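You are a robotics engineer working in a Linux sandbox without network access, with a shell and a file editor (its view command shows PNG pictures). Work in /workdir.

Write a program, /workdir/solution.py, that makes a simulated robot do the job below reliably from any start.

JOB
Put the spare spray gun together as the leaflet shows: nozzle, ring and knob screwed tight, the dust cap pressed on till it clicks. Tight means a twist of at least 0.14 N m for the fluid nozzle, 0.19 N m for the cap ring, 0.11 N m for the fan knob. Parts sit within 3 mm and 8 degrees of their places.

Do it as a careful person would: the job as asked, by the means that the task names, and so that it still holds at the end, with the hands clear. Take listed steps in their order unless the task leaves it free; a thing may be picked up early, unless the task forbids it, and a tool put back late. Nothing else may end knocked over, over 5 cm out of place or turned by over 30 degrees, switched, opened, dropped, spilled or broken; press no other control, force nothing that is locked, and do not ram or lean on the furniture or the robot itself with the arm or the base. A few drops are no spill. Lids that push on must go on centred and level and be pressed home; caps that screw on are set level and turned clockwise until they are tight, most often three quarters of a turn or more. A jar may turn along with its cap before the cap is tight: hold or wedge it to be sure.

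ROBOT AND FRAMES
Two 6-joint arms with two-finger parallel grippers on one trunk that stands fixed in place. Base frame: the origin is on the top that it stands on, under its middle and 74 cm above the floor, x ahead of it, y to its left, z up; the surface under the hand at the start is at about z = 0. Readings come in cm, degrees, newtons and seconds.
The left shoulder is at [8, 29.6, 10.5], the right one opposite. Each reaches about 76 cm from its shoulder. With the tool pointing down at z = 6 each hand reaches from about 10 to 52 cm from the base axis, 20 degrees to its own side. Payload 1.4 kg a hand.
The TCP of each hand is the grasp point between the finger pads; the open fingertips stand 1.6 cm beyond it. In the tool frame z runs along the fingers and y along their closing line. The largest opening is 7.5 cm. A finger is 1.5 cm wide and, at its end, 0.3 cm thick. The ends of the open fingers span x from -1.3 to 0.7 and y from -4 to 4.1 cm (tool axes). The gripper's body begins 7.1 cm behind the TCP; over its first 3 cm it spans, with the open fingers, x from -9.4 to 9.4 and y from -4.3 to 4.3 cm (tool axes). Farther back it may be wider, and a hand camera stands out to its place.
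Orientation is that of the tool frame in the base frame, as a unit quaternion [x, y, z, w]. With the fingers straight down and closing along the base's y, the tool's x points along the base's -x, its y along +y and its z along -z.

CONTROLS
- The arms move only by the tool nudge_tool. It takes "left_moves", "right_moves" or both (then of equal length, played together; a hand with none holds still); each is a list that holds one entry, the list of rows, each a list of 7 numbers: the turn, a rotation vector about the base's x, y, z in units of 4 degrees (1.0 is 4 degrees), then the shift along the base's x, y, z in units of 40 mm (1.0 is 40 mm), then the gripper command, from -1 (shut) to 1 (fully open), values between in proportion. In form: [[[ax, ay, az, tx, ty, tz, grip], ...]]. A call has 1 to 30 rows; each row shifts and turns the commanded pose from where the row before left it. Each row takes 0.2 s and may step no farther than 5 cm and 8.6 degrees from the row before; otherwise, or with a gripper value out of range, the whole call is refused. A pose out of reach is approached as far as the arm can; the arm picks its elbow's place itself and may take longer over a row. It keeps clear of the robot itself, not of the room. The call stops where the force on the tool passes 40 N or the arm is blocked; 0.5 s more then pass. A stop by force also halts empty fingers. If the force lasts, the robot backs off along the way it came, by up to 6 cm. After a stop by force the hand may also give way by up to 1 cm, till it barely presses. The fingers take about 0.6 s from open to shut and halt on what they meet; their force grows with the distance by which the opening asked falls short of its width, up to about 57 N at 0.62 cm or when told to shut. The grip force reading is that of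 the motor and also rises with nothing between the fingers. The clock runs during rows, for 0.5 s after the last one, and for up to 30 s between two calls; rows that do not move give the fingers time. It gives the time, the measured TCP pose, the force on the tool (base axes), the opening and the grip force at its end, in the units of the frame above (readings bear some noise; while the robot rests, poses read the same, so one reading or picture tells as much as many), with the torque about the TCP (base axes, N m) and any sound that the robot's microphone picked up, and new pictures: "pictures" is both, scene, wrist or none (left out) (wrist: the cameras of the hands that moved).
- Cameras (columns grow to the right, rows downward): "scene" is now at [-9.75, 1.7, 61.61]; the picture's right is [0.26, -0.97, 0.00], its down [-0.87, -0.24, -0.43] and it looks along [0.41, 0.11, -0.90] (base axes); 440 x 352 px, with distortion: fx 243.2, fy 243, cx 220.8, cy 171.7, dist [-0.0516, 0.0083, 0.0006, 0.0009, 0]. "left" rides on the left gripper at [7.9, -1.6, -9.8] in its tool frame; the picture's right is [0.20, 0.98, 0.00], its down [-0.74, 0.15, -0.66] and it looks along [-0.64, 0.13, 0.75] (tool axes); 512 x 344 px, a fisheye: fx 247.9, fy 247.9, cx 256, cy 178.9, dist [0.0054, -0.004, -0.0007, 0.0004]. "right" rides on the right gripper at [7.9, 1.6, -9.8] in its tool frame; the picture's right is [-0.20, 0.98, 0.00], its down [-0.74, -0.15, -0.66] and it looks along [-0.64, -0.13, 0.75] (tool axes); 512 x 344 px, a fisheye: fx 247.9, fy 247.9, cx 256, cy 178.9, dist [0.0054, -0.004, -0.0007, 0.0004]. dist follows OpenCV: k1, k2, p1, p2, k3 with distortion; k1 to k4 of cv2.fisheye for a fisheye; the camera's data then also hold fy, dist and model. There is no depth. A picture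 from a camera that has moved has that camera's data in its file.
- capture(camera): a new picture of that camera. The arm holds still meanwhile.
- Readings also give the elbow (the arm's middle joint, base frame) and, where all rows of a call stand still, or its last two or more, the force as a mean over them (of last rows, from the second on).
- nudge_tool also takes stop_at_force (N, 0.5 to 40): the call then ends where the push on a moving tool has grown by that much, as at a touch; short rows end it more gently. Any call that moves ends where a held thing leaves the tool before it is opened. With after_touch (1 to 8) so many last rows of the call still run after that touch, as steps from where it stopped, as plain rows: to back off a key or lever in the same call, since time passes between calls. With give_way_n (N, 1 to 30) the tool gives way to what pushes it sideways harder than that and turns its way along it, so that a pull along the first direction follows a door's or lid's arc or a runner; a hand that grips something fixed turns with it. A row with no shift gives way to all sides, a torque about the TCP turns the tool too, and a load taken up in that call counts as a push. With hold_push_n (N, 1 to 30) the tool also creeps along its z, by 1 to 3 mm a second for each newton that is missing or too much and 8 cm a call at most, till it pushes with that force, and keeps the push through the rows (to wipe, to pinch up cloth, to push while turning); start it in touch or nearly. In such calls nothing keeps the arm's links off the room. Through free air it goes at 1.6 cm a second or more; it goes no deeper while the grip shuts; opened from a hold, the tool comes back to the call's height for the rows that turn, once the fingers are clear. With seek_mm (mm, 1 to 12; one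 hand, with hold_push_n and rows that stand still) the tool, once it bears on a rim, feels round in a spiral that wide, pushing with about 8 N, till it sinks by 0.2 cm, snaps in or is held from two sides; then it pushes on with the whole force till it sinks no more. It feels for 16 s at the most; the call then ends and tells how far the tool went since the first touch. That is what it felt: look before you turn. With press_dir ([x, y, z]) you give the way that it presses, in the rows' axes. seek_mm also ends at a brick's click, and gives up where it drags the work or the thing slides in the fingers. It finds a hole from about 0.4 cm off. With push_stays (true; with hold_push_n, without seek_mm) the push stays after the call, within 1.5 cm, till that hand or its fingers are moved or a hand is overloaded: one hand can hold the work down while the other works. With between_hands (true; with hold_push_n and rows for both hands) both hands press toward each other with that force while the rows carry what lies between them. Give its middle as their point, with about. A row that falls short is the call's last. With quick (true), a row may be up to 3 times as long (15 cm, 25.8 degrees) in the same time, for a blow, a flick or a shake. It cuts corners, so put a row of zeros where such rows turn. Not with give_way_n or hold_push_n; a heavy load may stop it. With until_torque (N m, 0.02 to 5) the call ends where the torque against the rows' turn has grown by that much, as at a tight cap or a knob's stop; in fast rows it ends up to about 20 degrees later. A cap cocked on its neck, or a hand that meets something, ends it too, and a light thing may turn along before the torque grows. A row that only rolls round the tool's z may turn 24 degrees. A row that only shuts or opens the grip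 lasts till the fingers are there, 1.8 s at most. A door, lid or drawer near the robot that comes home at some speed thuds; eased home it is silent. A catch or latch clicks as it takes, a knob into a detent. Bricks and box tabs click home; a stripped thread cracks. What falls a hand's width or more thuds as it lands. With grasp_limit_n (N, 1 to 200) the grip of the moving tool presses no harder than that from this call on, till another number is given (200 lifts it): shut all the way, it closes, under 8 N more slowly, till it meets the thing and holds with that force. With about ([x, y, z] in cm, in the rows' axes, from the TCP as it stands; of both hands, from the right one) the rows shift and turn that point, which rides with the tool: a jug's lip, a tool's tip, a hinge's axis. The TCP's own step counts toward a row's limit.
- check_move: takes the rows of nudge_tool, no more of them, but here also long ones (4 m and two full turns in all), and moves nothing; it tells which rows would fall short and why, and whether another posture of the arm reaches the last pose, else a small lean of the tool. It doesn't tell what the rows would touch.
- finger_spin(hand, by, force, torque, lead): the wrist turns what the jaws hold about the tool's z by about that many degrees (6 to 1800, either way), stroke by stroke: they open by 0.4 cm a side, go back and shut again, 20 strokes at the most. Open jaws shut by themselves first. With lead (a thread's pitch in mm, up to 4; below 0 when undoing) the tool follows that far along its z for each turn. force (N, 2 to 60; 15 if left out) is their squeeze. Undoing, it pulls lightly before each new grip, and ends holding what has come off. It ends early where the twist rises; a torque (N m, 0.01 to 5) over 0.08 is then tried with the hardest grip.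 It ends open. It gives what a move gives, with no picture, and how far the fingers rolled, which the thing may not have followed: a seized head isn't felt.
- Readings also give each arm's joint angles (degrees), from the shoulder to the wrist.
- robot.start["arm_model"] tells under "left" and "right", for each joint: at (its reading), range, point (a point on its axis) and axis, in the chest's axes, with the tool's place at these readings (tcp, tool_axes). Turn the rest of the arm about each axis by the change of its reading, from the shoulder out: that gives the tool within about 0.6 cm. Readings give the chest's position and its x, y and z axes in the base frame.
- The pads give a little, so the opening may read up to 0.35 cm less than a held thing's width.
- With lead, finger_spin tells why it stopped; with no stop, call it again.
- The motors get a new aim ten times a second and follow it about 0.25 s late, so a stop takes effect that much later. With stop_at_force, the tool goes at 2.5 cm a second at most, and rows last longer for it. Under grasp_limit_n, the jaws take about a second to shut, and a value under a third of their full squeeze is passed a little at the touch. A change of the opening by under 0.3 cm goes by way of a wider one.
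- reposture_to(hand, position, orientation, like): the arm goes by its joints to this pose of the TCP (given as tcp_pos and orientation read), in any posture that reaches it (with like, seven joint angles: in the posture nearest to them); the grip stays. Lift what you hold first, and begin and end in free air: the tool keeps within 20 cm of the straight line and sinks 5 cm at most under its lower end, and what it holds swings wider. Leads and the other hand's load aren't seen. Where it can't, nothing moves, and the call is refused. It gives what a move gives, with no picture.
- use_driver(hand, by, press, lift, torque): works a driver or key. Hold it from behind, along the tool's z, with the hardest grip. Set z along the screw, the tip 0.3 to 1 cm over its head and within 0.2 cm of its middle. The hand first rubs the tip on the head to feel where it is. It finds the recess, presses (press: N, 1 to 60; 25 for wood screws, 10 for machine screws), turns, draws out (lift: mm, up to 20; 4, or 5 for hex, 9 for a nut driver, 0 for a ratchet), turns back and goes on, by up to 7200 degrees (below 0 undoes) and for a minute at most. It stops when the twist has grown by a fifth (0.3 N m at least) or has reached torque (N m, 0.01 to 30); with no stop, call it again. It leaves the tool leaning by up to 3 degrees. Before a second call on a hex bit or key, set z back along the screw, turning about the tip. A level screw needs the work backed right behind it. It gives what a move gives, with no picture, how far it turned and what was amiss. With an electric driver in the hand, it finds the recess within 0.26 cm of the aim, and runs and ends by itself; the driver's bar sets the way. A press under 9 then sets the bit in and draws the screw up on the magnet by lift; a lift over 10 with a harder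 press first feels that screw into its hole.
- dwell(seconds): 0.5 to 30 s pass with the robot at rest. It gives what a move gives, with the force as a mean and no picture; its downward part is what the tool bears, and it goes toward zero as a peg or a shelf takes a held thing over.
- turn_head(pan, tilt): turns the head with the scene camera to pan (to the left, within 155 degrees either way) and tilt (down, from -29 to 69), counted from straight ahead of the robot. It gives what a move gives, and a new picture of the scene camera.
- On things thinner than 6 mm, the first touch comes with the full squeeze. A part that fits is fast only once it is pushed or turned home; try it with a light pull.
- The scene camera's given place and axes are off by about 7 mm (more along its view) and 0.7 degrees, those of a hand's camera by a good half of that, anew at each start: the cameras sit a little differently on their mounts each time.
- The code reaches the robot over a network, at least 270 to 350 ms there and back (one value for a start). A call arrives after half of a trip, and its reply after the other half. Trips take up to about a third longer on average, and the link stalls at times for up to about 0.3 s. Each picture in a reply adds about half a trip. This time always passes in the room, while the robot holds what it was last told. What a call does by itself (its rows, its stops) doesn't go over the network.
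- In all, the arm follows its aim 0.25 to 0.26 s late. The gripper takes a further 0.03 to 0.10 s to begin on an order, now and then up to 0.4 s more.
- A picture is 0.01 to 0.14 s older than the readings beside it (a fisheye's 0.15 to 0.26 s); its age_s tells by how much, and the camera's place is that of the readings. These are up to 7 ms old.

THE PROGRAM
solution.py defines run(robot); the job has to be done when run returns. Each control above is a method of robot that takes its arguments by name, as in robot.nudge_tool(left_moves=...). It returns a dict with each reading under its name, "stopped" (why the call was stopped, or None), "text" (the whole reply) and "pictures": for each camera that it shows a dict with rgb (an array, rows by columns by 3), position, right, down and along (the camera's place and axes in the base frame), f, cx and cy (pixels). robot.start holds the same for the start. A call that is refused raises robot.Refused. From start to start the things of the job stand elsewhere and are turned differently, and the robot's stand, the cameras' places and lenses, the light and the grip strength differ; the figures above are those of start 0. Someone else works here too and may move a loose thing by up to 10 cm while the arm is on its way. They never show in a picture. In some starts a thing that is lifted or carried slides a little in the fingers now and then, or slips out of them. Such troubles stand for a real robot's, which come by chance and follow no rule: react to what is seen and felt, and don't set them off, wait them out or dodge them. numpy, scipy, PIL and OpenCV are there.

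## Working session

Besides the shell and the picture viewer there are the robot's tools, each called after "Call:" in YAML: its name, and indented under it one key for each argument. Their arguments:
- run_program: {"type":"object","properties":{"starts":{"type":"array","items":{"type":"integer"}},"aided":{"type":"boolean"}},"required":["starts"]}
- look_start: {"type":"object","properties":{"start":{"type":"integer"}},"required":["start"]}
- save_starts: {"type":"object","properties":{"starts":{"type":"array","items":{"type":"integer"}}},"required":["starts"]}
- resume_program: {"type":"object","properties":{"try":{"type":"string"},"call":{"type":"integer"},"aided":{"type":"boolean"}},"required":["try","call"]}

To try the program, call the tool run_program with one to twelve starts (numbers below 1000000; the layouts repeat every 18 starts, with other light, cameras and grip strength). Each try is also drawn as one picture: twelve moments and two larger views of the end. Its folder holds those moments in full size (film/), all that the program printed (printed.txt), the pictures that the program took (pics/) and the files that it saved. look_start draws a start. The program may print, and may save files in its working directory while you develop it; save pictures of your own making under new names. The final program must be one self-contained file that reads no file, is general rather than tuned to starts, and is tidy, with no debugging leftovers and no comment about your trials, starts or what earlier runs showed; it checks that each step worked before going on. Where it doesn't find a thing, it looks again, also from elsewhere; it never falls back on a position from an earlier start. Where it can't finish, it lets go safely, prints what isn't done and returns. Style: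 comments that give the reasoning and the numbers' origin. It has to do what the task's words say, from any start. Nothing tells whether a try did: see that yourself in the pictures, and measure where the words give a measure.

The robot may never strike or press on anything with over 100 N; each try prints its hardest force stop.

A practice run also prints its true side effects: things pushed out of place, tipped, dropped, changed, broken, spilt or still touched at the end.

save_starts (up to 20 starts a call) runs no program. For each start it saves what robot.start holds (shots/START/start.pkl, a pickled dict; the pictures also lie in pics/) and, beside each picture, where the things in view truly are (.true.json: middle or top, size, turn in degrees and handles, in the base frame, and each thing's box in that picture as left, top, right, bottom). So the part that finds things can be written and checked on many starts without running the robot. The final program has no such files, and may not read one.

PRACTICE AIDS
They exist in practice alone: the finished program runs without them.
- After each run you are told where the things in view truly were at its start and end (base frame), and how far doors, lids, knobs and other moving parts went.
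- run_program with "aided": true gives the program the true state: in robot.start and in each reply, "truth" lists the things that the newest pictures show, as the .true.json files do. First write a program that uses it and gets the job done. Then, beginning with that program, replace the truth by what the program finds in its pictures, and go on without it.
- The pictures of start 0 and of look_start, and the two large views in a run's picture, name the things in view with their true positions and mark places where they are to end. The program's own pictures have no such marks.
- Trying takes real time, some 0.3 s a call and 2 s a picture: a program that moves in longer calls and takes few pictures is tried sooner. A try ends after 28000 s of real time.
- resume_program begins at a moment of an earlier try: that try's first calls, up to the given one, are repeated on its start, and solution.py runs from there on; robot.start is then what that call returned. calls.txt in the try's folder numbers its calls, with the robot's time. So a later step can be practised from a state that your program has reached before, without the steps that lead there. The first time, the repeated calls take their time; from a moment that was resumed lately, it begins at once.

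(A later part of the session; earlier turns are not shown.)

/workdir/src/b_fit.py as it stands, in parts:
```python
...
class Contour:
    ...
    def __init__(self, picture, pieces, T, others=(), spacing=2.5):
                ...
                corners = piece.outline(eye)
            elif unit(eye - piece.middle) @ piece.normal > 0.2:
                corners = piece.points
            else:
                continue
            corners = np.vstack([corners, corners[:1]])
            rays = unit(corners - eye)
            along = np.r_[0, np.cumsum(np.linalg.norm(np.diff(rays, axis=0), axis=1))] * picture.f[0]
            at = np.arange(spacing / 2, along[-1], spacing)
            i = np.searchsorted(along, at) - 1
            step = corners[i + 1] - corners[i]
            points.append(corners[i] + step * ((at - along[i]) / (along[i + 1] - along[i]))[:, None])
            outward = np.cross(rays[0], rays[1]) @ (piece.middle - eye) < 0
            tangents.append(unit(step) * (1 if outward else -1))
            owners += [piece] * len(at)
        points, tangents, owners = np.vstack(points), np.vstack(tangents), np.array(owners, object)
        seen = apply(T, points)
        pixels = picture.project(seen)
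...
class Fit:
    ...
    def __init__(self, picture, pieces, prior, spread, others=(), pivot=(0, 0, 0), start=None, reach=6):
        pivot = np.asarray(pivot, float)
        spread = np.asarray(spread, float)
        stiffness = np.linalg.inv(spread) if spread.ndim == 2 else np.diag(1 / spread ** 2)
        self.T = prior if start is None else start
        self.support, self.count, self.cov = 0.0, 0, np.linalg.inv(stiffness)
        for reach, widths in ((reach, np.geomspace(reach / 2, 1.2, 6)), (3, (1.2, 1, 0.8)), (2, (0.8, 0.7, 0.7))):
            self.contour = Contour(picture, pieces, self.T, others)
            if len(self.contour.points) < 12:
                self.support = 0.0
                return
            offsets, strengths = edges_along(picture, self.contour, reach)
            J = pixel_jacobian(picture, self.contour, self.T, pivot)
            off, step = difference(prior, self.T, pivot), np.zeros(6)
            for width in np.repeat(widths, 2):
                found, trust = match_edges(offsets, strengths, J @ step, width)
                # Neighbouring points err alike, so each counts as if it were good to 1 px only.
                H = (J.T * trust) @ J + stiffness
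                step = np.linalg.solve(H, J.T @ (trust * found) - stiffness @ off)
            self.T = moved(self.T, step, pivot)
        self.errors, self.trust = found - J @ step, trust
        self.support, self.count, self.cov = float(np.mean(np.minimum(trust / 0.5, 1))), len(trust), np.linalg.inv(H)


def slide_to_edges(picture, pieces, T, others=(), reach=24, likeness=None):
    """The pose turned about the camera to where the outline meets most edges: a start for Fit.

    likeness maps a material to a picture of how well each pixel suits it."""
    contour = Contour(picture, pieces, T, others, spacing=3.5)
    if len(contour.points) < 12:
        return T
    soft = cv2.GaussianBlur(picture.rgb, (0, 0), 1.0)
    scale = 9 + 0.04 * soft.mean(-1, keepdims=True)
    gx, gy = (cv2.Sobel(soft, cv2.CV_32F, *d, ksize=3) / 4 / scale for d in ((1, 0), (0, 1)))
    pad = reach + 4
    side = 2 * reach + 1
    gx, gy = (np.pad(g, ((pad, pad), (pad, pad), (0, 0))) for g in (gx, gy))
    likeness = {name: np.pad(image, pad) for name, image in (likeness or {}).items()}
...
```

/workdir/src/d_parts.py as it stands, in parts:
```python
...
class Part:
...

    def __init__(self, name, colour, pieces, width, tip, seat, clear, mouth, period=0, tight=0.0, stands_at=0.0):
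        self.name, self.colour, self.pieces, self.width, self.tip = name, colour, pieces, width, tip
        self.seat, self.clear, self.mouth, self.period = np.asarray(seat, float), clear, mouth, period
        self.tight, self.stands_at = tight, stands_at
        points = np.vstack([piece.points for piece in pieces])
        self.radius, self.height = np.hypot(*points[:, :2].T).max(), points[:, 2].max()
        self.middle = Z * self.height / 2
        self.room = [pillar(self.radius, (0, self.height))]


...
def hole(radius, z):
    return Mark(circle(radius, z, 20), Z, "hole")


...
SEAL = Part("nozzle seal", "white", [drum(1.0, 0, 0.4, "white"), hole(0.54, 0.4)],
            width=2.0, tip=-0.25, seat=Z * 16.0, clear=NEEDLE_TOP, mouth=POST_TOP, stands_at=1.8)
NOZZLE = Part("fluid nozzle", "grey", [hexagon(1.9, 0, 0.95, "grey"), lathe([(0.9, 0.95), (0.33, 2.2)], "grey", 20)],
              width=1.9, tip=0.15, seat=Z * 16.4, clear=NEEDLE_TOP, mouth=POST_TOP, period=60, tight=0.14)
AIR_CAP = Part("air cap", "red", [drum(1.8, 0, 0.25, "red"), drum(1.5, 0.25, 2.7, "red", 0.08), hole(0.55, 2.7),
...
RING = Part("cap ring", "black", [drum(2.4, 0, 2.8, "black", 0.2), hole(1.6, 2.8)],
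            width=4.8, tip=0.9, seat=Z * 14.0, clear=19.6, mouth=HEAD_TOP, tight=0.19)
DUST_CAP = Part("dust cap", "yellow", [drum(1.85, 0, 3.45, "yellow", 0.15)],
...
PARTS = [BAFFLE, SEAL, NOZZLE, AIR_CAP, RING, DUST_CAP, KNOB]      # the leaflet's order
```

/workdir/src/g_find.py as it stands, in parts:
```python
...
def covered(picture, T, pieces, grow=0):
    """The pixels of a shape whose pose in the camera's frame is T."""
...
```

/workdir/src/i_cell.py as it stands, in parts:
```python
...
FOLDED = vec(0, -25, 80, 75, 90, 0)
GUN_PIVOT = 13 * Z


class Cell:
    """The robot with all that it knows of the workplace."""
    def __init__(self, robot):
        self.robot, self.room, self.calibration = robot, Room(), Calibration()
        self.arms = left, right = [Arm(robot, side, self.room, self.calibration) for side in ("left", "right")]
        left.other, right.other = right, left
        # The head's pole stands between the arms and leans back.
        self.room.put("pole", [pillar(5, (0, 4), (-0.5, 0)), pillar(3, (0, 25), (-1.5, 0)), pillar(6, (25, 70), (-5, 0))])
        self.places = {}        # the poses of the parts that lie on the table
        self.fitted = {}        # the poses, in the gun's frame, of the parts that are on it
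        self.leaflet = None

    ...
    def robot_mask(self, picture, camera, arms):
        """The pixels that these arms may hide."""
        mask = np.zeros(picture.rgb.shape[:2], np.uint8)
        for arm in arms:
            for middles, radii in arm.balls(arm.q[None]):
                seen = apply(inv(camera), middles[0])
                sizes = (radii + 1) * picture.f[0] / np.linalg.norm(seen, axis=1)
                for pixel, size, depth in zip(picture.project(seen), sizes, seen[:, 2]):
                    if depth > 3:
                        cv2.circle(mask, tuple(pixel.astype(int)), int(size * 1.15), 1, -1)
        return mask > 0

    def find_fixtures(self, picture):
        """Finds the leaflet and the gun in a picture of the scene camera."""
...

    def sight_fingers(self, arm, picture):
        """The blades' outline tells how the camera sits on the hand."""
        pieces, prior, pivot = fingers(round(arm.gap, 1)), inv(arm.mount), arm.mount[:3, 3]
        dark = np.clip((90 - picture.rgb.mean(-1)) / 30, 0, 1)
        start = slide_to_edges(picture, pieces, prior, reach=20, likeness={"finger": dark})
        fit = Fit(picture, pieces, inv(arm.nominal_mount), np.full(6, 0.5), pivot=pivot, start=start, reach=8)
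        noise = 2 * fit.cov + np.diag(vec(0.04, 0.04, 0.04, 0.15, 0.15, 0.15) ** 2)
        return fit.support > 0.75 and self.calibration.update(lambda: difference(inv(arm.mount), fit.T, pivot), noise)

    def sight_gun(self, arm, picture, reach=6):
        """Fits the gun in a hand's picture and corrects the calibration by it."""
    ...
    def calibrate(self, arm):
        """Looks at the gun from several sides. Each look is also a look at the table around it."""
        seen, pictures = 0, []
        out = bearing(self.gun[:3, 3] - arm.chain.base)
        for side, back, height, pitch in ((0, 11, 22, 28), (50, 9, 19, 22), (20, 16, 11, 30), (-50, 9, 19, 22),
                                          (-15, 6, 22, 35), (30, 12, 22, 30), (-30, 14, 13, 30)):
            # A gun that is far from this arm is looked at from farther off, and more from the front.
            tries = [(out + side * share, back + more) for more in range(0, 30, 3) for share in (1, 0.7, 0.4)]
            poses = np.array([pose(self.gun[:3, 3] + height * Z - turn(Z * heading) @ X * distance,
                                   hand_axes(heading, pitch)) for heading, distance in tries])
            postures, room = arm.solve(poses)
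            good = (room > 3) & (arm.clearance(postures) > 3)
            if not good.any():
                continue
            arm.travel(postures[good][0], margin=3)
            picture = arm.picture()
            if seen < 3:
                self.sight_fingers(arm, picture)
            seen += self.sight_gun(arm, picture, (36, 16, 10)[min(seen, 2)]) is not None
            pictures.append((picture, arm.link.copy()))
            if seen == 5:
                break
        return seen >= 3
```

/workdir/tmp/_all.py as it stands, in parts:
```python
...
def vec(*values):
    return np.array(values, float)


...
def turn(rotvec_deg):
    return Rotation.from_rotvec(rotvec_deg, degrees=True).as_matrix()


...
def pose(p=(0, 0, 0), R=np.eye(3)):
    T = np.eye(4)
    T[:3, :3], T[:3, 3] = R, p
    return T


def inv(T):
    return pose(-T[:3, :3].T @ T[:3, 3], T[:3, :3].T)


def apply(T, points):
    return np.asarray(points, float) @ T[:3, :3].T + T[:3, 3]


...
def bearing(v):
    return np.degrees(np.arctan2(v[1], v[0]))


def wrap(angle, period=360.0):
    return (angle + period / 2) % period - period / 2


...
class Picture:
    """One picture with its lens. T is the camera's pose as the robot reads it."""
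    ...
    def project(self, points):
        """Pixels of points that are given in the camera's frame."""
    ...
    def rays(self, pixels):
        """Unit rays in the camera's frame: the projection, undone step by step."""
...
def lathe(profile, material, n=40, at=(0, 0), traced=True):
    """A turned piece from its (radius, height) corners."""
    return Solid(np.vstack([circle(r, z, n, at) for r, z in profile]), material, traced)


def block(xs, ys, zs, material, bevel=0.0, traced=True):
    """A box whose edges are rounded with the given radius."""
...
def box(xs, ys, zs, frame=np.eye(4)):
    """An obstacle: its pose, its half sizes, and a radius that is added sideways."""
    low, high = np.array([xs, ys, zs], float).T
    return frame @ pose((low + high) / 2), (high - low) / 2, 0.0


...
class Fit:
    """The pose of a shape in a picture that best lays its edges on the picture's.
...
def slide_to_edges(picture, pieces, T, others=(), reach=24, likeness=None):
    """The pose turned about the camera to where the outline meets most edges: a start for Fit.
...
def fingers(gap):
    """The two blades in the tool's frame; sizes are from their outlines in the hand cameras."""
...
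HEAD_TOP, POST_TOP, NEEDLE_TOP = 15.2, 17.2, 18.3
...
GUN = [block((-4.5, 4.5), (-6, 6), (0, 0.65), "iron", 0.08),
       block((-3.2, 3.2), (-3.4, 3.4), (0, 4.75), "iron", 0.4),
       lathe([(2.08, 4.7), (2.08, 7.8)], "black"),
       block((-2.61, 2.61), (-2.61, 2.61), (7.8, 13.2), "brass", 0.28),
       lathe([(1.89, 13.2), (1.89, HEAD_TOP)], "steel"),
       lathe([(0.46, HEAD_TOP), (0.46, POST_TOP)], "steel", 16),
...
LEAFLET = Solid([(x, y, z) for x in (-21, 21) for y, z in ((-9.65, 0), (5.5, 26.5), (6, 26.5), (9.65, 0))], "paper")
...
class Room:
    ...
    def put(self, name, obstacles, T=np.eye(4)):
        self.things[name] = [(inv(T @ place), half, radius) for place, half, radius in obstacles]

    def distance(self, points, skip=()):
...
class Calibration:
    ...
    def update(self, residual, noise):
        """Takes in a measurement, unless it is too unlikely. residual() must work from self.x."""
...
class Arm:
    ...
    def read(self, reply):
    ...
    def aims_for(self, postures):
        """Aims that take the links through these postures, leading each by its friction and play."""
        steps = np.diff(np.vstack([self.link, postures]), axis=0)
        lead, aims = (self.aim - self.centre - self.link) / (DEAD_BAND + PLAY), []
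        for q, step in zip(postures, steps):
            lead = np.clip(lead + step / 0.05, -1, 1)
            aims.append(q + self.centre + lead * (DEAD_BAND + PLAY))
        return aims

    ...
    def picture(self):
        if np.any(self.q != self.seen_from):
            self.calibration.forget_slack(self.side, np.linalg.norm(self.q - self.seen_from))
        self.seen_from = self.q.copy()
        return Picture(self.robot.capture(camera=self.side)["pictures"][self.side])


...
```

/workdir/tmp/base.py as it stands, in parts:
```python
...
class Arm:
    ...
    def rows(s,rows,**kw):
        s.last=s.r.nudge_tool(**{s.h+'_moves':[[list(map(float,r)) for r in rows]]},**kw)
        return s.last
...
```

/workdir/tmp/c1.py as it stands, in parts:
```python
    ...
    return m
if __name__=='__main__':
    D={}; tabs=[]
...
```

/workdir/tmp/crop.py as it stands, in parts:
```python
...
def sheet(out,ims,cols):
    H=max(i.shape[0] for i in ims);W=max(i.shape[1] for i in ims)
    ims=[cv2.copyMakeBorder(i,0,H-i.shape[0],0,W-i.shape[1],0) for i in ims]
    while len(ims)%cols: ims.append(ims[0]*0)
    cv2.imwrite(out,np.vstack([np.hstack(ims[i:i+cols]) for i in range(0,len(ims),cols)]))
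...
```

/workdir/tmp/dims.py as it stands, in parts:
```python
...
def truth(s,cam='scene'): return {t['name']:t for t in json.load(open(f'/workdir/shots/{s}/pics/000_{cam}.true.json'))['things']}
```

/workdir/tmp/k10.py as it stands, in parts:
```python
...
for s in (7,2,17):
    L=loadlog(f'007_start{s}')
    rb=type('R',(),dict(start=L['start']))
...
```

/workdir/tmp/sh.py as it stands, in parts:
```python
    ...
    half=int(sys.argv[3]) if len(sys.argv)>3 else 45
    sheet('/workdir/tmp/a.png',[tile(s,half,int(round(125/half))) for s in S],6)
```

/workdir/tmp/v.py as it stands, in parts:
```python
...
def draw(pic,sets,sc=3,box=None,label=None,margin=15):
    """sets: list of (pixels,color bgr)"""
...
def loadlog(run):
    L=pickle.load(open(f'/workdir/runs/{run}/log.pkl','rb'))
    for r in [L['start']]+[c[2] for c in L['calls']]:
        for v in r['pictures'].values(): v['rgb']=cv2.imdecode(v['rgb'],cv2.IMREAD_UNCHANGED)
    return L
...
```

```bash
cd /workdir; cat >> src/g_find.py <<'E'


def ramp(value, low, high):
    return np.clip((value - low) / (high - low), 0, 1)


# Hue (degrees), its tolerance, and the saturations from which a colour begins to count and counts fully.
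# They were measured against the table's colour.
HUES = {"blue": (-105, 25, 0.08, 0.18), "red": (28, 11, 0.2, 0.35), "yellow": (74, 13, 0.17, 0.28),
        "gold": (70, 14, 0.05, 0.12), "brown": (45, 13, 0.06, 0.13)}
WORK_AREA = vec(2, -60), vec(64, 60)


class View:
    """A picture from a known place, in which to find parts. Its colours are taken against the table's.

    scenery: the known things, as (pieces, pose in the camera's frame); hidden: the pixels that they cover."""

    def __init__(self, picture, camera, scenery, hidden):
        self.picture, self.camera, self.scenery = picture, camera, scenery
        self.pixels = np.moveaxis(np.indices(hidden.shape)[::-1], 0, -1).astype(float)
        self.rays = picture.rays(self.pixels[::2, ::2]) @ camera[:3, :3].T
        self.shown = ~hidden & picture.inside(self.pixels, 0)
        soft = cv2.GaussianBlur(picture.rgb, (0, 0), 0.7) + 6
        samples = soft[::2, ::2][self.over_table(0)[1]]
        samples = np.log(samples if len(samples) > 200 else soft[self.shown])
        table = np.median(samples, 0)
        for width in (0.08, 0.04, 0.025):
            d = samples - table
            weight = np.exp(-0.5 * (d.var(1) * 3 / width ** 2 + (d.mean(1) / 0.25) ** 2)) + 1e-12
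            table = weight @ samples / weight.sum()
        colour = soft / np.exp(table).astype(np.float32)
        self.level = colour.mean(-1)
        r, g, b = np.moveaxis(colour, -1, 0) / (3 * self.level)
        self.hue, self.saturation = np.degrees(np.arctan2((r + g) / 2 - b, r - g)), np.hypot((r + g) / 2 - b, r - g)
        small = np.clip(np.where(self.shown, self.level, 0.9)[::3, ::3] * 128, 0, 255).astype(np.uint8)
        around = cv2.medianBlur(small, 25 if picture.fisheye else 9).astype(np.float32) / 128
        self.contrast = self.level / cv2.resize(around + 0.01, hidden.shape[::-1])

    def over_table(self, z):
        """For every other pixel: its spot at height z, and whether that shows and is within the arms' reach."""
        spots = self.camera[:3, 3] + self.rays * ((z - self.camera[2, 3]) / np.minimum(self.rays[..., 2:], -1e-3))
        return spots, self.shown[::2, ::2] & np.all((spots[..., :2] > WORK_AREA[0]) & (spots[..., :2] < WORK_AREA[1]), -1)

    def likeness(self, colour):
        if colour in HUES:
            hue, width, low, high = HUES[colour]
            return ramp(np.abs(wrap(self.hue - hue)), 1.6 * width, 0.8 * width) * ramp(self.saturation, low, high)
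        plain = ramp(self.saturation, 0.1, 0.05)
        if colour == "black":
            return plain * ramp(self.level, 0.55, 0.35)
        if colour == "white":
            return plain * ramp(self.contrast, 1.1, 1.35)
        return plain * ramp(np.abs(np.log(self.contrast)), 0.04, 0.2) * ramp(self.level, 0.15, 0.3)

    def blobs(self, part, z, likeness, allowed):
        """Spots where a patch of the part's size has its colour and the surroundings have not, best first."""
        spots, usable = self.over_table(z + part.height / 2)
        usable[usable] = allowed(spots[usable])
        spots, (u, v) = spots[usable], self.pixels[::2, ::2][usable].T
        size = np.sqrt(part.radius * (part.radius + part.height) / 2) * self.picture.f[0]
        size = size / np.linalg.norm(spots - self.camera[:3, 3], axis=1)
        sums = [cv2.integral(image.astype(np.float32)) for image in (likeness * self.shown, self.shown)]

        def total(half):
            u0, u1 = (np.clip(np.rint(u + 0.5 + s * half), 0, self.picture.size[0]).astype(int) for s in (-1, 1))
            v0, v1 = (np.clip(np.rint(v + 0.5 + s * half), 0, self.picture.size[1]).astype(int) for s in (-1, 1))
            return np.array([s[v1, u1] - s[v0, u1] - s[v1, u0] + s[v0, u0] for s in sums])

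        inner, outer = total(0.8 * size), total(1.7 * size) - total(1.1 * size)
        response = inner[0] / (0.7 * inner[1] + 0.3 * (1.6 * size) ** 2 + 1) - outer[0] / (outer[1] + 1)
        while len(response) and response.max() > 0.12:
            best = response.argmax()
            yield spots[best] * (1, 1, 0) + z * Z
            response[np.hypot(u - u[best], v - v[best]) < 2 * size[best]] = 0

    def match(self, part, T, likeness):
        """Fits the part near a pose. The score (0 to 1) weighs its edges and its colour inside against outside."""
        view, fits = inv(self.camera), []
        size = part.radius * self.picture.f[0] / np.linalg.norm(T[:3, 3] - self.camera[:3, 3])
        for yaw in np.arange(0, part.period or 1, 30 if size > 9 else 360):
            prior = view @ T @ pose(R=turn(Z * yaw))
            start = slide_to_edges(self.picture, part.pieces, prior, self.scenery, int(0.45 * size) + 2,
                                   {part.colour: likeness.astype(np.float32)})
            spread = (3, 3, 0.2, 0.7, 0.7, 20 if part.period else 0.1)
            fits.append(Fit(self.picture, part.pieces, prior, spread, self.scenery, part.middle, start, reach=3))
        fit = max(fits, key=lambda fit: fit.support)
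        solids = [piece for piece in part.pieces if isinstance(piece, Solid)]
        inside = covered(self.picture, fit.T, solids)
        rim = covered(self.picture, fit.T, solids, int(0.3 * size) + 3) & ~covered(self.picture, fit.T, solids, 1)
        shown = (inside & self.shown).sum()
        colour = likeness[inside & self.shown].sum() / (shown + 1) - likeness[rim & self.shown].sum() / ((rim & self.shown).sum() + 1)
        share = shown / (np.pi * size ** 2 * min(1, (part.radius + part.height) / (2.6 * part.radius)) + 1)
        self.debug = fit, colour, share, size
        T = self.camera @ fit.T
        return fit.support * ramp(colour, 0, part.fill) * ramp(share, 0.1, 0.6), pose(T[:3, 3], turn(Z * bearing(T[:, 0])))

    def find(self, part, levels, allowed):
        """The best (score, pose) for the part standing at one of these levels, on a spot that is allowed."""
        likeness, best = self.likeness(part.colour), (0.0, None)
        for z in levels:
            for spot, _ in zip(self.blobs(part, z, likeness, allowed), range(4)):
                found = self.match(part, pose(spot), likeness)
                if found[0] > best[0]:
                    best, self.best_debug = found, self.debug
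                if best[0] > 0.8:
                    break
        return best
E
python - <<'E'
s=open('/workdir/src/d_parts.py').read()
s=s.replace("period=0, tight=0.0, stands_at=0.0):","period=0, tight=0.0, stands_at=0.0, fill=0.6):").replace("self.tight, self.stands_at = tight, stands_at","self.tight, self.stands_at, self.fill = tight, stands_at, fill")
s=s.replace('''lathe([(0.9, 0.95), (0.33, 2.2)], "grey", 20)],''','''lathe([(0.9, 0.95), (0.33, 2.2)], "grey", 20),
                                       hole(0.9, 0.95), hole(0.17, 2.2)],''').replace("period=60, tight=0.14)","period=60, tight=0.14, fill=0.3)")
s=s.replace("seat=Z * 16.0, clear=NEEDLE_TOP, mouth=POST_TOP, stands_at=1.8)","seat=Z * 16.0, clear=NEEDLE_TOP, mouth=POST_TOP, stands_at=1.8, fill=0.45)")
open('/workdir/src/d_parts.py','w').write(s)
s=open('/workdir/src/i_cell.py').read()
s=s.replace('''        self.places = {} ''','''        self.room.put("plates", [box((2, 10), (y - 10.5, y + 10.5), (0, 0.4)) for y in (-30, 30)])
        self.places = {} ''')
s=s.replace('''    def sight_fingers(self''','''    def view(self, picture, arm=None):
        """A picture of the scene camera, or of this arm's, with all masked that is known to be no loose part."""
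        camera = arm.camera if arm else picture.T
        view = inv(camera)
        scenery = [(GUN, view @ self.gun), ([LEAFLET], view @ self.leaflet), (POLE, view)]
        scenery += [(part.pieces, view @ self.gun @ T) for part, T in self.fitted.items()]
        scenery += [(fingers(round(arm.gap, 1)), inv(arm.mount))] if arm else []
        hidden = self.robot_mask(picture, camera, [arm.other] if arm else self.arms)
        for pieces, T in scenery:
            hidden |= covered(picture, T, pieces, 3 if arm else 2)
        return View(picture, camera, scenery, hidden)

    def free_spots(self, spots):
        return self.room.distance(spots * (1, 1, 0), ["table", *(name for name in self.room.things if name not in FIXTURES)]) > 0.5

    def sight_fingers(self''')
s=s.replace('''GUN_PIVOT = 13 * Z
''','''GUN_PIVOT = 13 * Z
FIXTURES = "gun", "leaflet", "pole", "plates"
POLE = [lathe([(5, 0), (5, 3)], "pole", 12, (-0.5, 0), False), lathe([(2.5, 0), (2.5, 25)], "pole", 12, (-1.5, 0), False)]
''')
open('/workdir/src/i_cell.py','w').write(s)
E
cat > tmp/f1.py <<'E'
from dims import *
import time
from multiprocessing import Pool
def one(s):
    st=start(s); c=Cell(type('R',(),dict(start=st))); pic=Picture(st['pictures']['scene'])
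    if not c.find_fixtures(pic): return s,'no fixtures',None
    t0=time.time(); v=c.view(pic); T=truth(s); A={}
    for k in range(2):
        for cam in('left','right','scene'): A.update(truth((s+18*k)%36,cam))
    out=[]; marks=[]
    for p in PARTS:
        sc,P=v.find(p,[p.stands_at],c.free_spots)
        e=np.linalg.norm(P[:2,3]-A[p.name]['centre'][:2]) if P is not None and p.name in A else 99
        vis=p.name in T
        out.append(f"{'ok ' if e<2.5 else 'BAD' if P is not None else '-  '}{'' if vis else 'h'}{sc:.2f}".ljust(9))
        if P is not None: marks.append((pic.project(apply(inv(pic.T),P[:3,3]+p.middle))[None],(0,255,0) if e<2.5 else (0,0,255)))
    pic.rgb=pic.rgb*np.where(v.shown,1,.6)[...,None]
    return s,' '.join(out)+f' {time.time()-t0:.1f}s',draw(pic,marks,1,(0,0,440,352),str(s))
if __name__=='__main__':
    R=Pool(2).map(one,range(36)); print('  ',' '.join(p.name[-9:].ljust(9) for p in PARTS))
    for s,o,_ in R: print(f'{s:2}',o)
    sheet('tmp/a.png',[r[2] for r in R[:12] if r[2] is not None],4)
E
OMP_NUM_THREADS=1 python tmp/f1.py
```

```text
   ir baffle zzle seal id nozzle air cap   cap ring  dust cap  fan knob 
 0 -  0.00   BAD0.07   BAD0.60   ok 0.97   ok 0.92   ok 1.00   -  0.00   0.3s
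 1 ok 0.91   -  0.00   ok 0.98   ok 0.95   ok 0.96   ok 0.99   BAD0.57   0.2s
 2 ok 0.97   -  0.00   BAD0.79   ok 0.93   ok 0.95   ok 1.00   -  0.00   0.2s
 3 ok 1.00   ok 0.99   ok 0.97   ok 0.80   ok 0.90   ok 0.99   BAD0.16   0.2s
 4 ok 0.97   BAD0.05   ok 0.90   ok 0.97   ok 0.89   -  0.00   -  0.00   0.2s
 5 -  0.00   -  0.00   ok 0.96   ok 0.93   ok 0.94   ok 0.99   -  0.00   0.2s
 6 -  0.00   -  0.00   BAD0.72   ok 0.97   ok 0.86   ok 0.96   BAD0.54   0.2s
 7 ok 0.98   ok 0.96   ok 0.86   ok 0.87   ok 0.89   ok 1.00   -  0.00   0.2s
 8 ok 1.00   -  0.00   ok 0.91   -  0.00   ok 0.96   ok 1.00   -  0.00   0.2s
 9 ok 0.93   -  0.00   ok 0.91   ok 0.95   ok 0.96   ok 1.00   -  0.00   0.2s
10 ok 0.96   -  h0.00  BAD1.00   ok 0.73   ok 0.81   ok 0.79   -  0.00   0.2s
11 ok 0.96   -  0.00   ok 0.99   ok 0.96   ok 0.88   -  h0.00  -  0.00   0.2s
12 ok 0.98   -  0.00   ok 0.93   ok 0.96   BAD0.62   ok 1.00   -  0.00   0.3s
13 ok 0.97   -  h0.00  ok 0.90   ok 0.72   BAD0.32   ok 0.94   -  0.00   0.2s
14 -  0.00   -  h0.00  ok 0.97   ok 0.67   ok 0.43   -  0.00   -  0.00   0.2s
15 ok 0.98   ok 0.99   ok 0.96   ok 0.81   ok 0.91   ok 0.93   -  0.00   0.2s
16 -  0.00   BAD0.42   ok 0.95   ok 0.98   ok 0.99   ok 0.99   -  0.00   0.3s
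17 ok 0.99   ok 0.99   ok 0.97   -  h0.00  BAD0.65   -  0.00   -  0.00   0.2s
18 -  0.00   -  0.00   BAD0.41   ok 0.94   ok 0.92   ok 0.88   -  0.00   0.2s
19 ok 0.97   -  0.00   ok 0.92   ok 0.73   ok 0.88   ok 0.97   -  0.00   0.2s
20 ok 0.97   -  0.00   BAD0.67   ok 0.91   ok 0.94   ok 0.92   -  0.00   0.2s
21 ok 0.97   ok 1.00   ok 0.90   ok 0.90   ok 0.88   ok 1.00   -  0.00   0.2s
22 ok 0.96   ok 0.99   BAD0.72   ok 0.96   ok 0.97   -  0.00   -  0.00   0.3s
23 -  0.00   -  0.00   BAD0.81   ok 0.96   ok 0.91   ok 1.00   -  0.00   0.2s
24 -  0.00   -  0.00   BAD0.84   ok 0.80   ok 0.89   ok 0.93   -  0.00   0.2s
25 ok 0.91   -  0.00   ok 0.94   ok 0.76   ok 0.79   ok 0.95   -  0.00   0.2s
26 ok 0.99   ok 0.96   ok 0.84   ok 0.31   ok 0.90   ok 1.00   BAD0.49   0.2s
27 ok 0.83   -  0.00   ok 0.99   ok 0.71   ok 0.86   ok 0.86   -  0.00   0.2s
28 ok 0.99   ok 1.00   ok 0.99   ok 0.88   ok 0.98   ok 0.97   -  0.00   0.2s
29 ok 0.95   -  0.00   ok 0.88   ok 0.97   ok 0.93   -  h0.00  -  0.00   0.2s
30 ok 0.96   -  0.00   ok 0.96   ok 1.00   ok 0.46   ok 0.91   -  0.00   0.3s
31 ok 0.87   -  h0.00  BAD0.99   ok 0.65   ok 0.28   ok 0.92   -  0.00   0.2s
32 -  0.00   -  0.00   ok 0.95   ok 0.85   ok 0.63   ok 0.91   -  0.00   0.2s
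33 ok 0.95   ok 1.00   ok 0.89   ok 0.83   ok 0.92   ok 0.93   -  0.00   0.2s
34 ok 1.00   -  0.00   ok 0.84   ok 0.92   ok 0.89   ok 1.00   -  0.00   0.2s
35 ok 0.99   ok 1.00   ok 0.96   -  h0.00  ok 0.31   -  0.00   -  0.00   0.2s
```

```bash
cd /workdir; python - <<'E'
s=open('/workdir/src/b_fit.py').read()
s=s.replace("            at = np.arange(spacing / 2, along[-1], spacing)\n","            at = np.arange(0.5, max(along[-1] // spacing, 16)) * along[-1] / max(along[-1] // spacing, 16)\n")
s=s.replace("if len(self.contour.points) < 12:","if len(self.contour.points) < 8:").replace("if len(contour.points) < 12:","if len(contour.points) < 8:")
open('/workdir/src/b_fit.py','w').write(s)
E
sed -i 's/for r in R\[:12\] if r\[2\] is not None/for r in R if r[0] in (0,2,6,10,12,13,17,22,23,24,26,31)/' tmp/f1.py; OMP_NUM_THREADS=1 python tmp/f1.py | head -19
```

```text
   ir baffle zzle seal id nozzle air cap   cap ring  dust cap  fan knob 
 0 -  0.00   BAD0.19   BAD0.77   ok 0.99   ok 0.92   ok 1.00   ok 0.96   0.3s
 1 ok 0.93   ok 0.65   ok 0.94   ok 0.96   ok 0.85   ok 0.99   ok 1.00   0.2s
 2 ok 0.98   ok 0.98   BAD0.83   ok 0.95   ok 0.96   ok 1.00   ok 0.98   0.3s
 3 ok 0.98   ok 0.99   ok 0.90   ok 0.75   ok 0.89   ok 1.00   ok 0.91   0.3s
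 4 ok 0.98   ok 0.76   ok 0.88   ok 0.94   ok 0.88   ok 0.65   ok 1.00   0.3s
 5 -  0.00   BAD0.30   ok 0.93   ok 0.85   ok 0.91   ok 0.99   ok 0.94   0.2s
 6 -  0.00   BAD0.06   BAD0.63   ok 0.99   ok 0.81   ok 0.95   ok 1.00   0.3s
 7 ok 0.97   ok 0.99   ok 0.91   ok 0.83   ok 0.87   ok 1.00   ok 1.00   0.2s
 8 ok 0.98   ok 0.76   ok 0.91   ok 0.41   ok 0.95   ok 1.00   ok 1.00   0.2s
 9 ok 0.98   ok 0.86   ok 0.92   ok 0.93   ok 0.88   ok 1.00   ok 1.00   0.2s
10 ok 0.99   ok h0.99  ok 0.90   ok 0.73   ok 0.74   ok 0.84   ok 0.92   0.3s
11 ok 0.96   ok 0.99   ok 0.90   ok 0.99   ok 0.85   -  h0.00  ok 0.99   0.2s
12 ok 1.00   ok 0.59   ok 0.91   ok 0.98   BAD0.53   ok 0.98   ok 0.95   0.3s
13 ok 0.98   BADh0.90  ok 0.86   ok 0.73   ok 0.35   ok 0.96   ok 0.95   0.2s
14 -  0.00   BADh0.53  ok 0.94   ok 0.62   ok 0.40   ok 0.43   ok 0.93   0.3s
15 ok 0.97   ok 1.00   ok 0.90   ok 0.79   ok 0.90   ok 0.93   ok 1.00   0.2s
16 -  0.00   BAD0.35   ok 0.92   ok 0.93   ok 0.99   ok 1.00   ok 0.99   0.3s
17 ok 0.99   ok 0.99   ok 0.91   -  h0.00  BAD0.57   -  0.00   ok 0.98   0.2s
```

View /workdir/tmp/a.png

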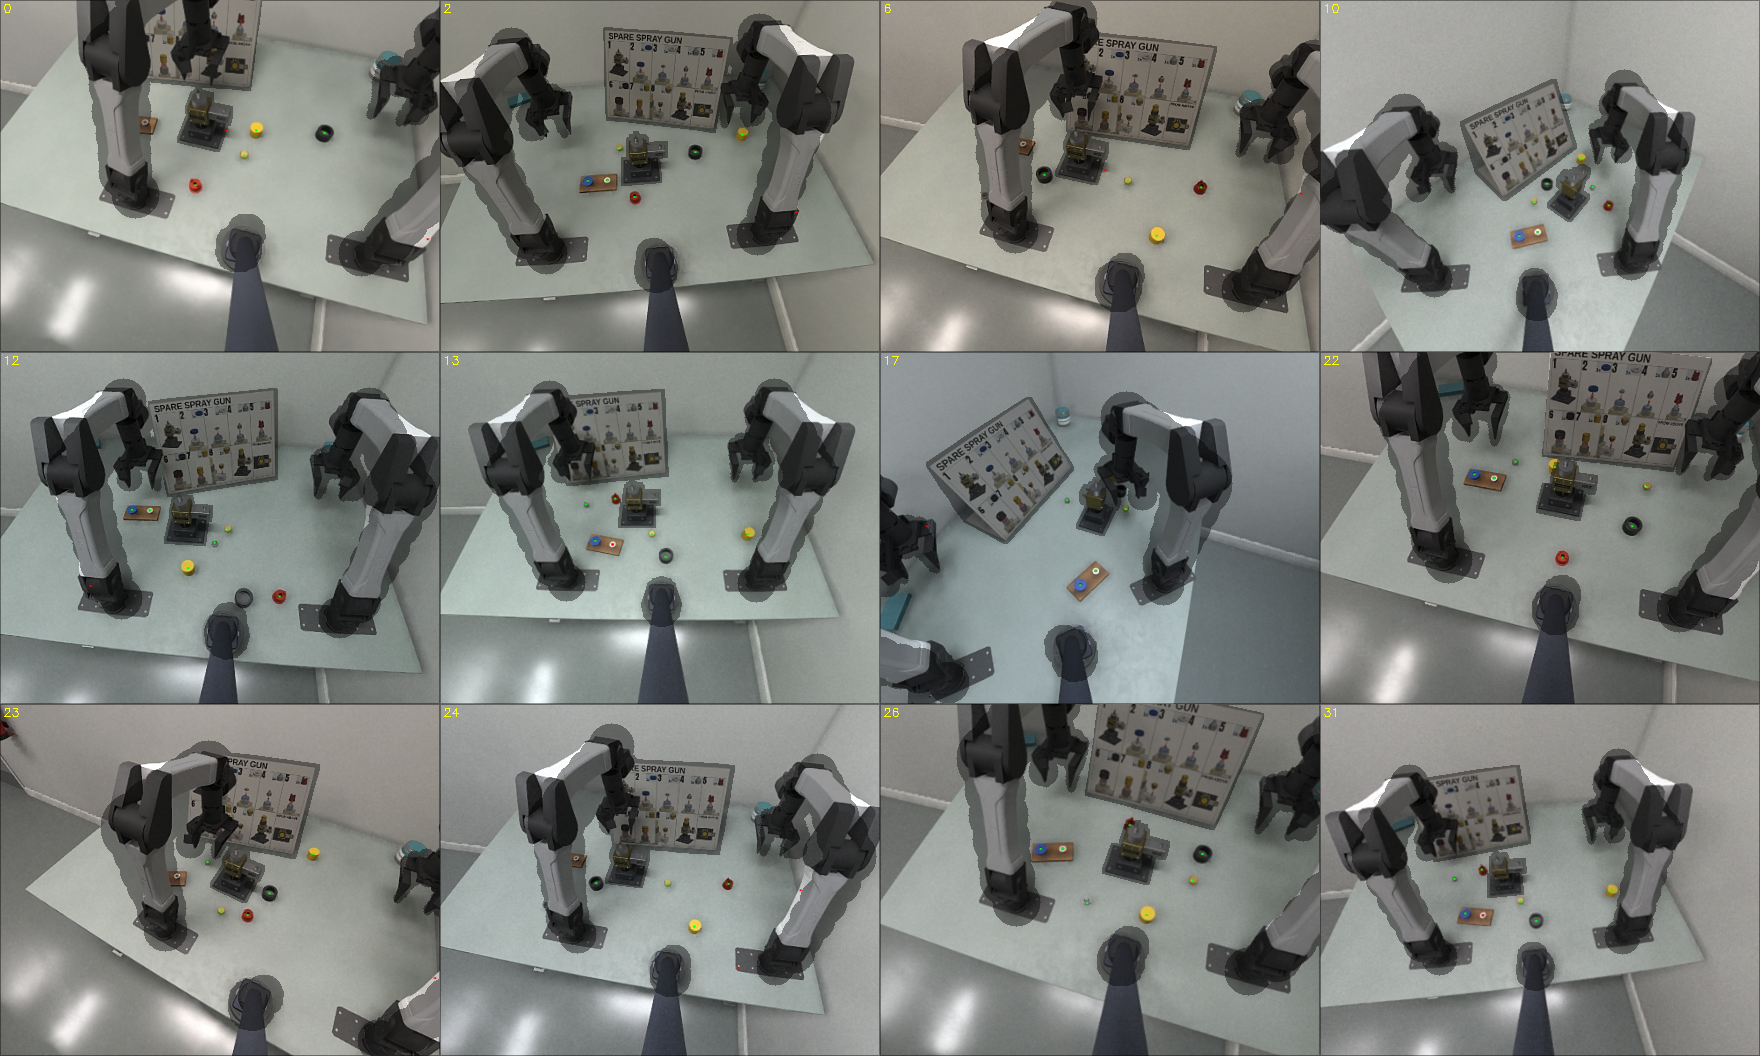

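```bash
cd /workdir; python - <<'E'
s=open('/workdir/src/g_find.py').read()
a=s.index("        shown = (inside & self.shown).sum()"); b=s.index("    def find(self, part")
s=s[:a]+'''        share = (inside & self.shown).sum() / (np.pi * size ** 2 * min(1, 0.4 + 0.4 * part.height / part.radius))
        inside, rim = inside & self.shown, rim & self.shown
        if not inside.any() or not rim.any():
            return 0.0, None
        colour = likeness[inside].mean() - likeness[rim].mean()
        ground = (self.board if T[2, 3] > 1 else np.maximum(self.board, self.bare))[rim].mean()
        self.debug = fit, colour, share, size, ground
        T = self.camera @ fit.T
        score = fit.support * ramp(colour, 0, part.fill) * ramp(share, 0.1, 0.6) * ramp(ground, 0.1, 0.5 if T[2, 3] > 1 else 0.8)
        return score, pose(T[:3, 3], turn(Z * bearing(T[:, 0])))

'''+s[b:]
s=s.replace('''hidden.shape[::-1])

    def over_table''','''hidden.shape[::-1])
        self.board = self.likeness("brown")
        self.bare = ramp(self.saturation, 0.06, 0.035) * ramp(self.level, 0.35, 0.5) * ramp(self.level, 1.35, 1.2)

    def over_table''')
open('/workdir/src/g_find.py','w').write(s)
s=open('/workdir/src/i_cell.py').read()
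s=s.replace('''POLE = [lathe([(5, 0), (5, 3)], "pole", 12, (-0.5, 0), False), lathe([(2.5, 0), (2.5, 25)], "pole", 12, (-1.5, 0), False)]''',
'''STAND = [lathe([(5, 0), (5, 3)], "stand", 12, (-0.5, 0)), lathe([(2.5, 0), (2.5, 25)], "stand", 12, (-1.5, 0)),
         *(block((1.5, 10.5), (y - 11, y + 11), (0, 0.4), "stand") for y in (-30, 30))]''').replace("(POLE, view)","(STAND, view)")
s=s.replace("sizes = (radii + 1) * picture.f[0]","sizes = (1.25 * radii + 0.7) * picture.f[0]")
open('/workdir/src/i_cell.py','w').write(s)
s=open('/workdir/src/d_parts.py').read()
s=s.replace("tight=0.19)","tight=0.19, fill=0.45)")
open('/workdir/src/d_parts.py','w').write(s)
E
OMP_NUM_THREADS=1 python tmp/f1.py | grep -E "BADh?0\.[3-9]|BADh?1|ok h?0\.[0-5]"
cat > tmp/f2.py <<'E'
# finder on the hand pictures of run 007
from dims import *
from multiprocessing import Pool
import time
def one(s):
    L=loadlog(f'007_start{s}'); rb=type('R',(),dict(start=L['start'])); c=Cell(rb); c.find_fixtures(Picture(L['start']['pictures']['scene']))
    A={}
    for k in range(2):
        for cam in('left','right','scene'): A.update(truth(s+18*k,cam))
    n={'left':0,'right':0}; rows=[]; 
    for name,kw,r in L['calls']:
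        for a in c.arms: a.read(r)
        a=c.arms[r['side']=='right']
        if not r['pictures'] or 'friction' in r: continue
        rb.capture=lambda **k:r
        p=a.picture(); k=n[a.side]; n[a.side]+=1
        if k<3: c.sight_fingers(a,p)
        f=c.sight_gun(a,p,(36,16,10,6)[min(k,3)])
        if k<2 or k%2: continue
        v=c.view(p,a)
        for part in PARTS:
            sc,P=v.find(part,[part.stands_at],c.free_spots)
            t=np.array(A[part.name]['centre']) if part.name in A else None
            vis=None
            if t is not None:
                seen=apply(inv(a.camera),t); px=p.project(seen); vis=bool(p.inside(px,8) and v.shown[int(px[1]),int(px[0])])
            e=np.linalg.norm(P[:2,3]-t[:2]) if P is not None and t is not None else 99
            im=None
            if (e>3 and sc>.35) or (vis and (sc<.6 or e>3)):
                cpx=p.project(apply(inv(a.camera),P[:3,3]+part.middle)) if P is not None and (sc>.35 or e<3) else px
                cpx=np.clip(cpx,30,p.size-31).astype(int); d=v.best_debug if P is not None else None
                im=draw(p,[(d[0].contour.pixels,(0,255,0))] if d else [],3,(*(cpx-30),*(cpx+30)),f'{s} {part.name[-6:]} e{e:.1f} {sc:.2f}')
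                if d: cv2.putText(im,f'{d[0].support:.2f} c{d[1]:.2f} s{d[2]:.1f} g{d[4]:.2f}',(2,175),0,.4,(0,255,255))
            rows.append((s,part.name,vis,e,sc,np.linalg.norm(t-a.camera[:3,3]) if t is not None else 0,im))
    return rows
if __name__=='__main__':
    R=sum(Pool(2).map(one,(7,2,0,17,9,10)),[])
    for p in PARTS:
        r=[x for x in R if x[1]==p.name]
        print(p.name,'visible',sum(bool(x[2]) for x in r),'found',sum(x[3]<3 and x[4]>.6 for x in r),'weak',sum(bool(x[2]) and not(x[3]<3 and x[4]>.6) for x in r),'false',sorted(round(float(x[4]),2) for x in r if x[3]>3 and x[4]>.35))
    ims=[x[6] for x in R if x[6] is not None]; print(len(ims)); sheet('tmp/a.png',ims[::max(1,len(ims)//45)][:50],10)
E
time OMP_NUM_THREADS=1 python tmp/f2.py
```

```text
 0 -  0.00   -  0.00   BAD0.78   ok 0.99   ok 0.92   ok 1.00   ok 0.96   0.3s
 2 ok 0.95   ok 0.98   BAD0.78   ok 0.96   ok 0.96   ok 1.00   ok 0.98   0.3s
 6 -  0.00   -  0.00   BAD0.63   ok 0.99   ok 0.81   ok 0.95   ok 1.00   0.3s
 8 ok 0.98   ok 0.77   ok 0.91   ok 0.43   ok 0.95   ok 1.00   ok 1.00   0.2s
12 ok 0.92   ok 0.60   ok 0.91   ok 0.98   ok 0.44   ok 0.98   ok 0.95   0.3s
13 ok 0.93   BADh0.92  ok 0.86   ok 0.73   ok 0.47   ok 0.96   ok 0.95   0.2s
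14 -  0.00   -  h0.00  ok 0.94   ok 0.63   ok 0.54   -  0.00   ok 0.95   0.2s
17 ok 0.99   ok 0.99   ok 0.91   -  h0.00  BAD0.65   -  0.00   ok 0.98   0.2s
18 -  0.00   -  0.00   BAD0.75   ok 0.92   ok 0.91   ok 0.87   ok 1.00   0.2s
19 ok 0.89   ok 0.18   ok 0.81   ok 0.66   ok 0.87   ok 0.98   ok 1.00   0.3s
20 ok 0.88   ok 0.46   BAD0.69   ok 0.82   ok 0.93   ok 0.94   ok 0.99   0.3s
23 -  0.00   -  0.00   BAD0.64   ok 0.94   ok 0.92   ok 1.00   ok 0.98   0.3s
24 -  0.00   -  0.00   BAD0.77   ok 0.79   ok 0.86   ok 0.93   ok 0.98   0.3s
26 ok 0.99   ok 0.99   ok 0.82   ok 0.29   ok 0.88   ok 1.00   ok 1.00   0.2s
27 ok 0.62   ok 0.19   ok 0.93   ok 0.65   ok 0.79   ok 0.91   ok 0.86   0.3s
30 ok 0.61   ok 0.26   ok 0.89   ok 0.95   ok 0.61   ok 0.92   ok 0.97   0.3s
31 ok 0.87   BADh1.00  ok 0.91   ok 0.59   ok 0.37   ok 0.98   ok 0.99   0.2s
35 ok 1.00   ok 1.00   ok 0.92   -  h0.00  ok 0.34   -  0.00   ok 0.99   0.2s
air baffle visible 43 found 47 weak 1 false []
nozzle seal visible 49 found 46 weak 6 false []
fluid nozzle visible 42 found 38 weak 7 false [0.37, 0.37, 0.37, 0.38, 0.4, 0.41, 0.41, 0.43, 0.45, 0.46, 0.46, 0.47, 0.48, 0.52, 0.53, 0.54, 0.54, 0.55, 0.55, 0.56, 0.56, 0.56, 0.58, 0.64, 0.64, 0.65, 0.65, 0.65, 0.66, 0.66, 0.68, 0.69, 0.69, 0.7, 0.73, 0.73, 0.74, 0.74, 0.76, 0.77, 0.77, 0.78, 0.78, 0.83]
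air cap visible 38 found 42 weak 1 false [0.82, 0.94, 0.96, 0.96, 0.97, 0.98, 0.98, 0.99]
cap ring visible 49 found 52 weak 1 false []
dust cap visible 51 found 55 weak 0 false [1.0]
fan knob visible 56 found 60 weak 0 false [0.5, 0.53]
66
real	0m27.305s
user	0m53.331s
sys	0m0.474s
```

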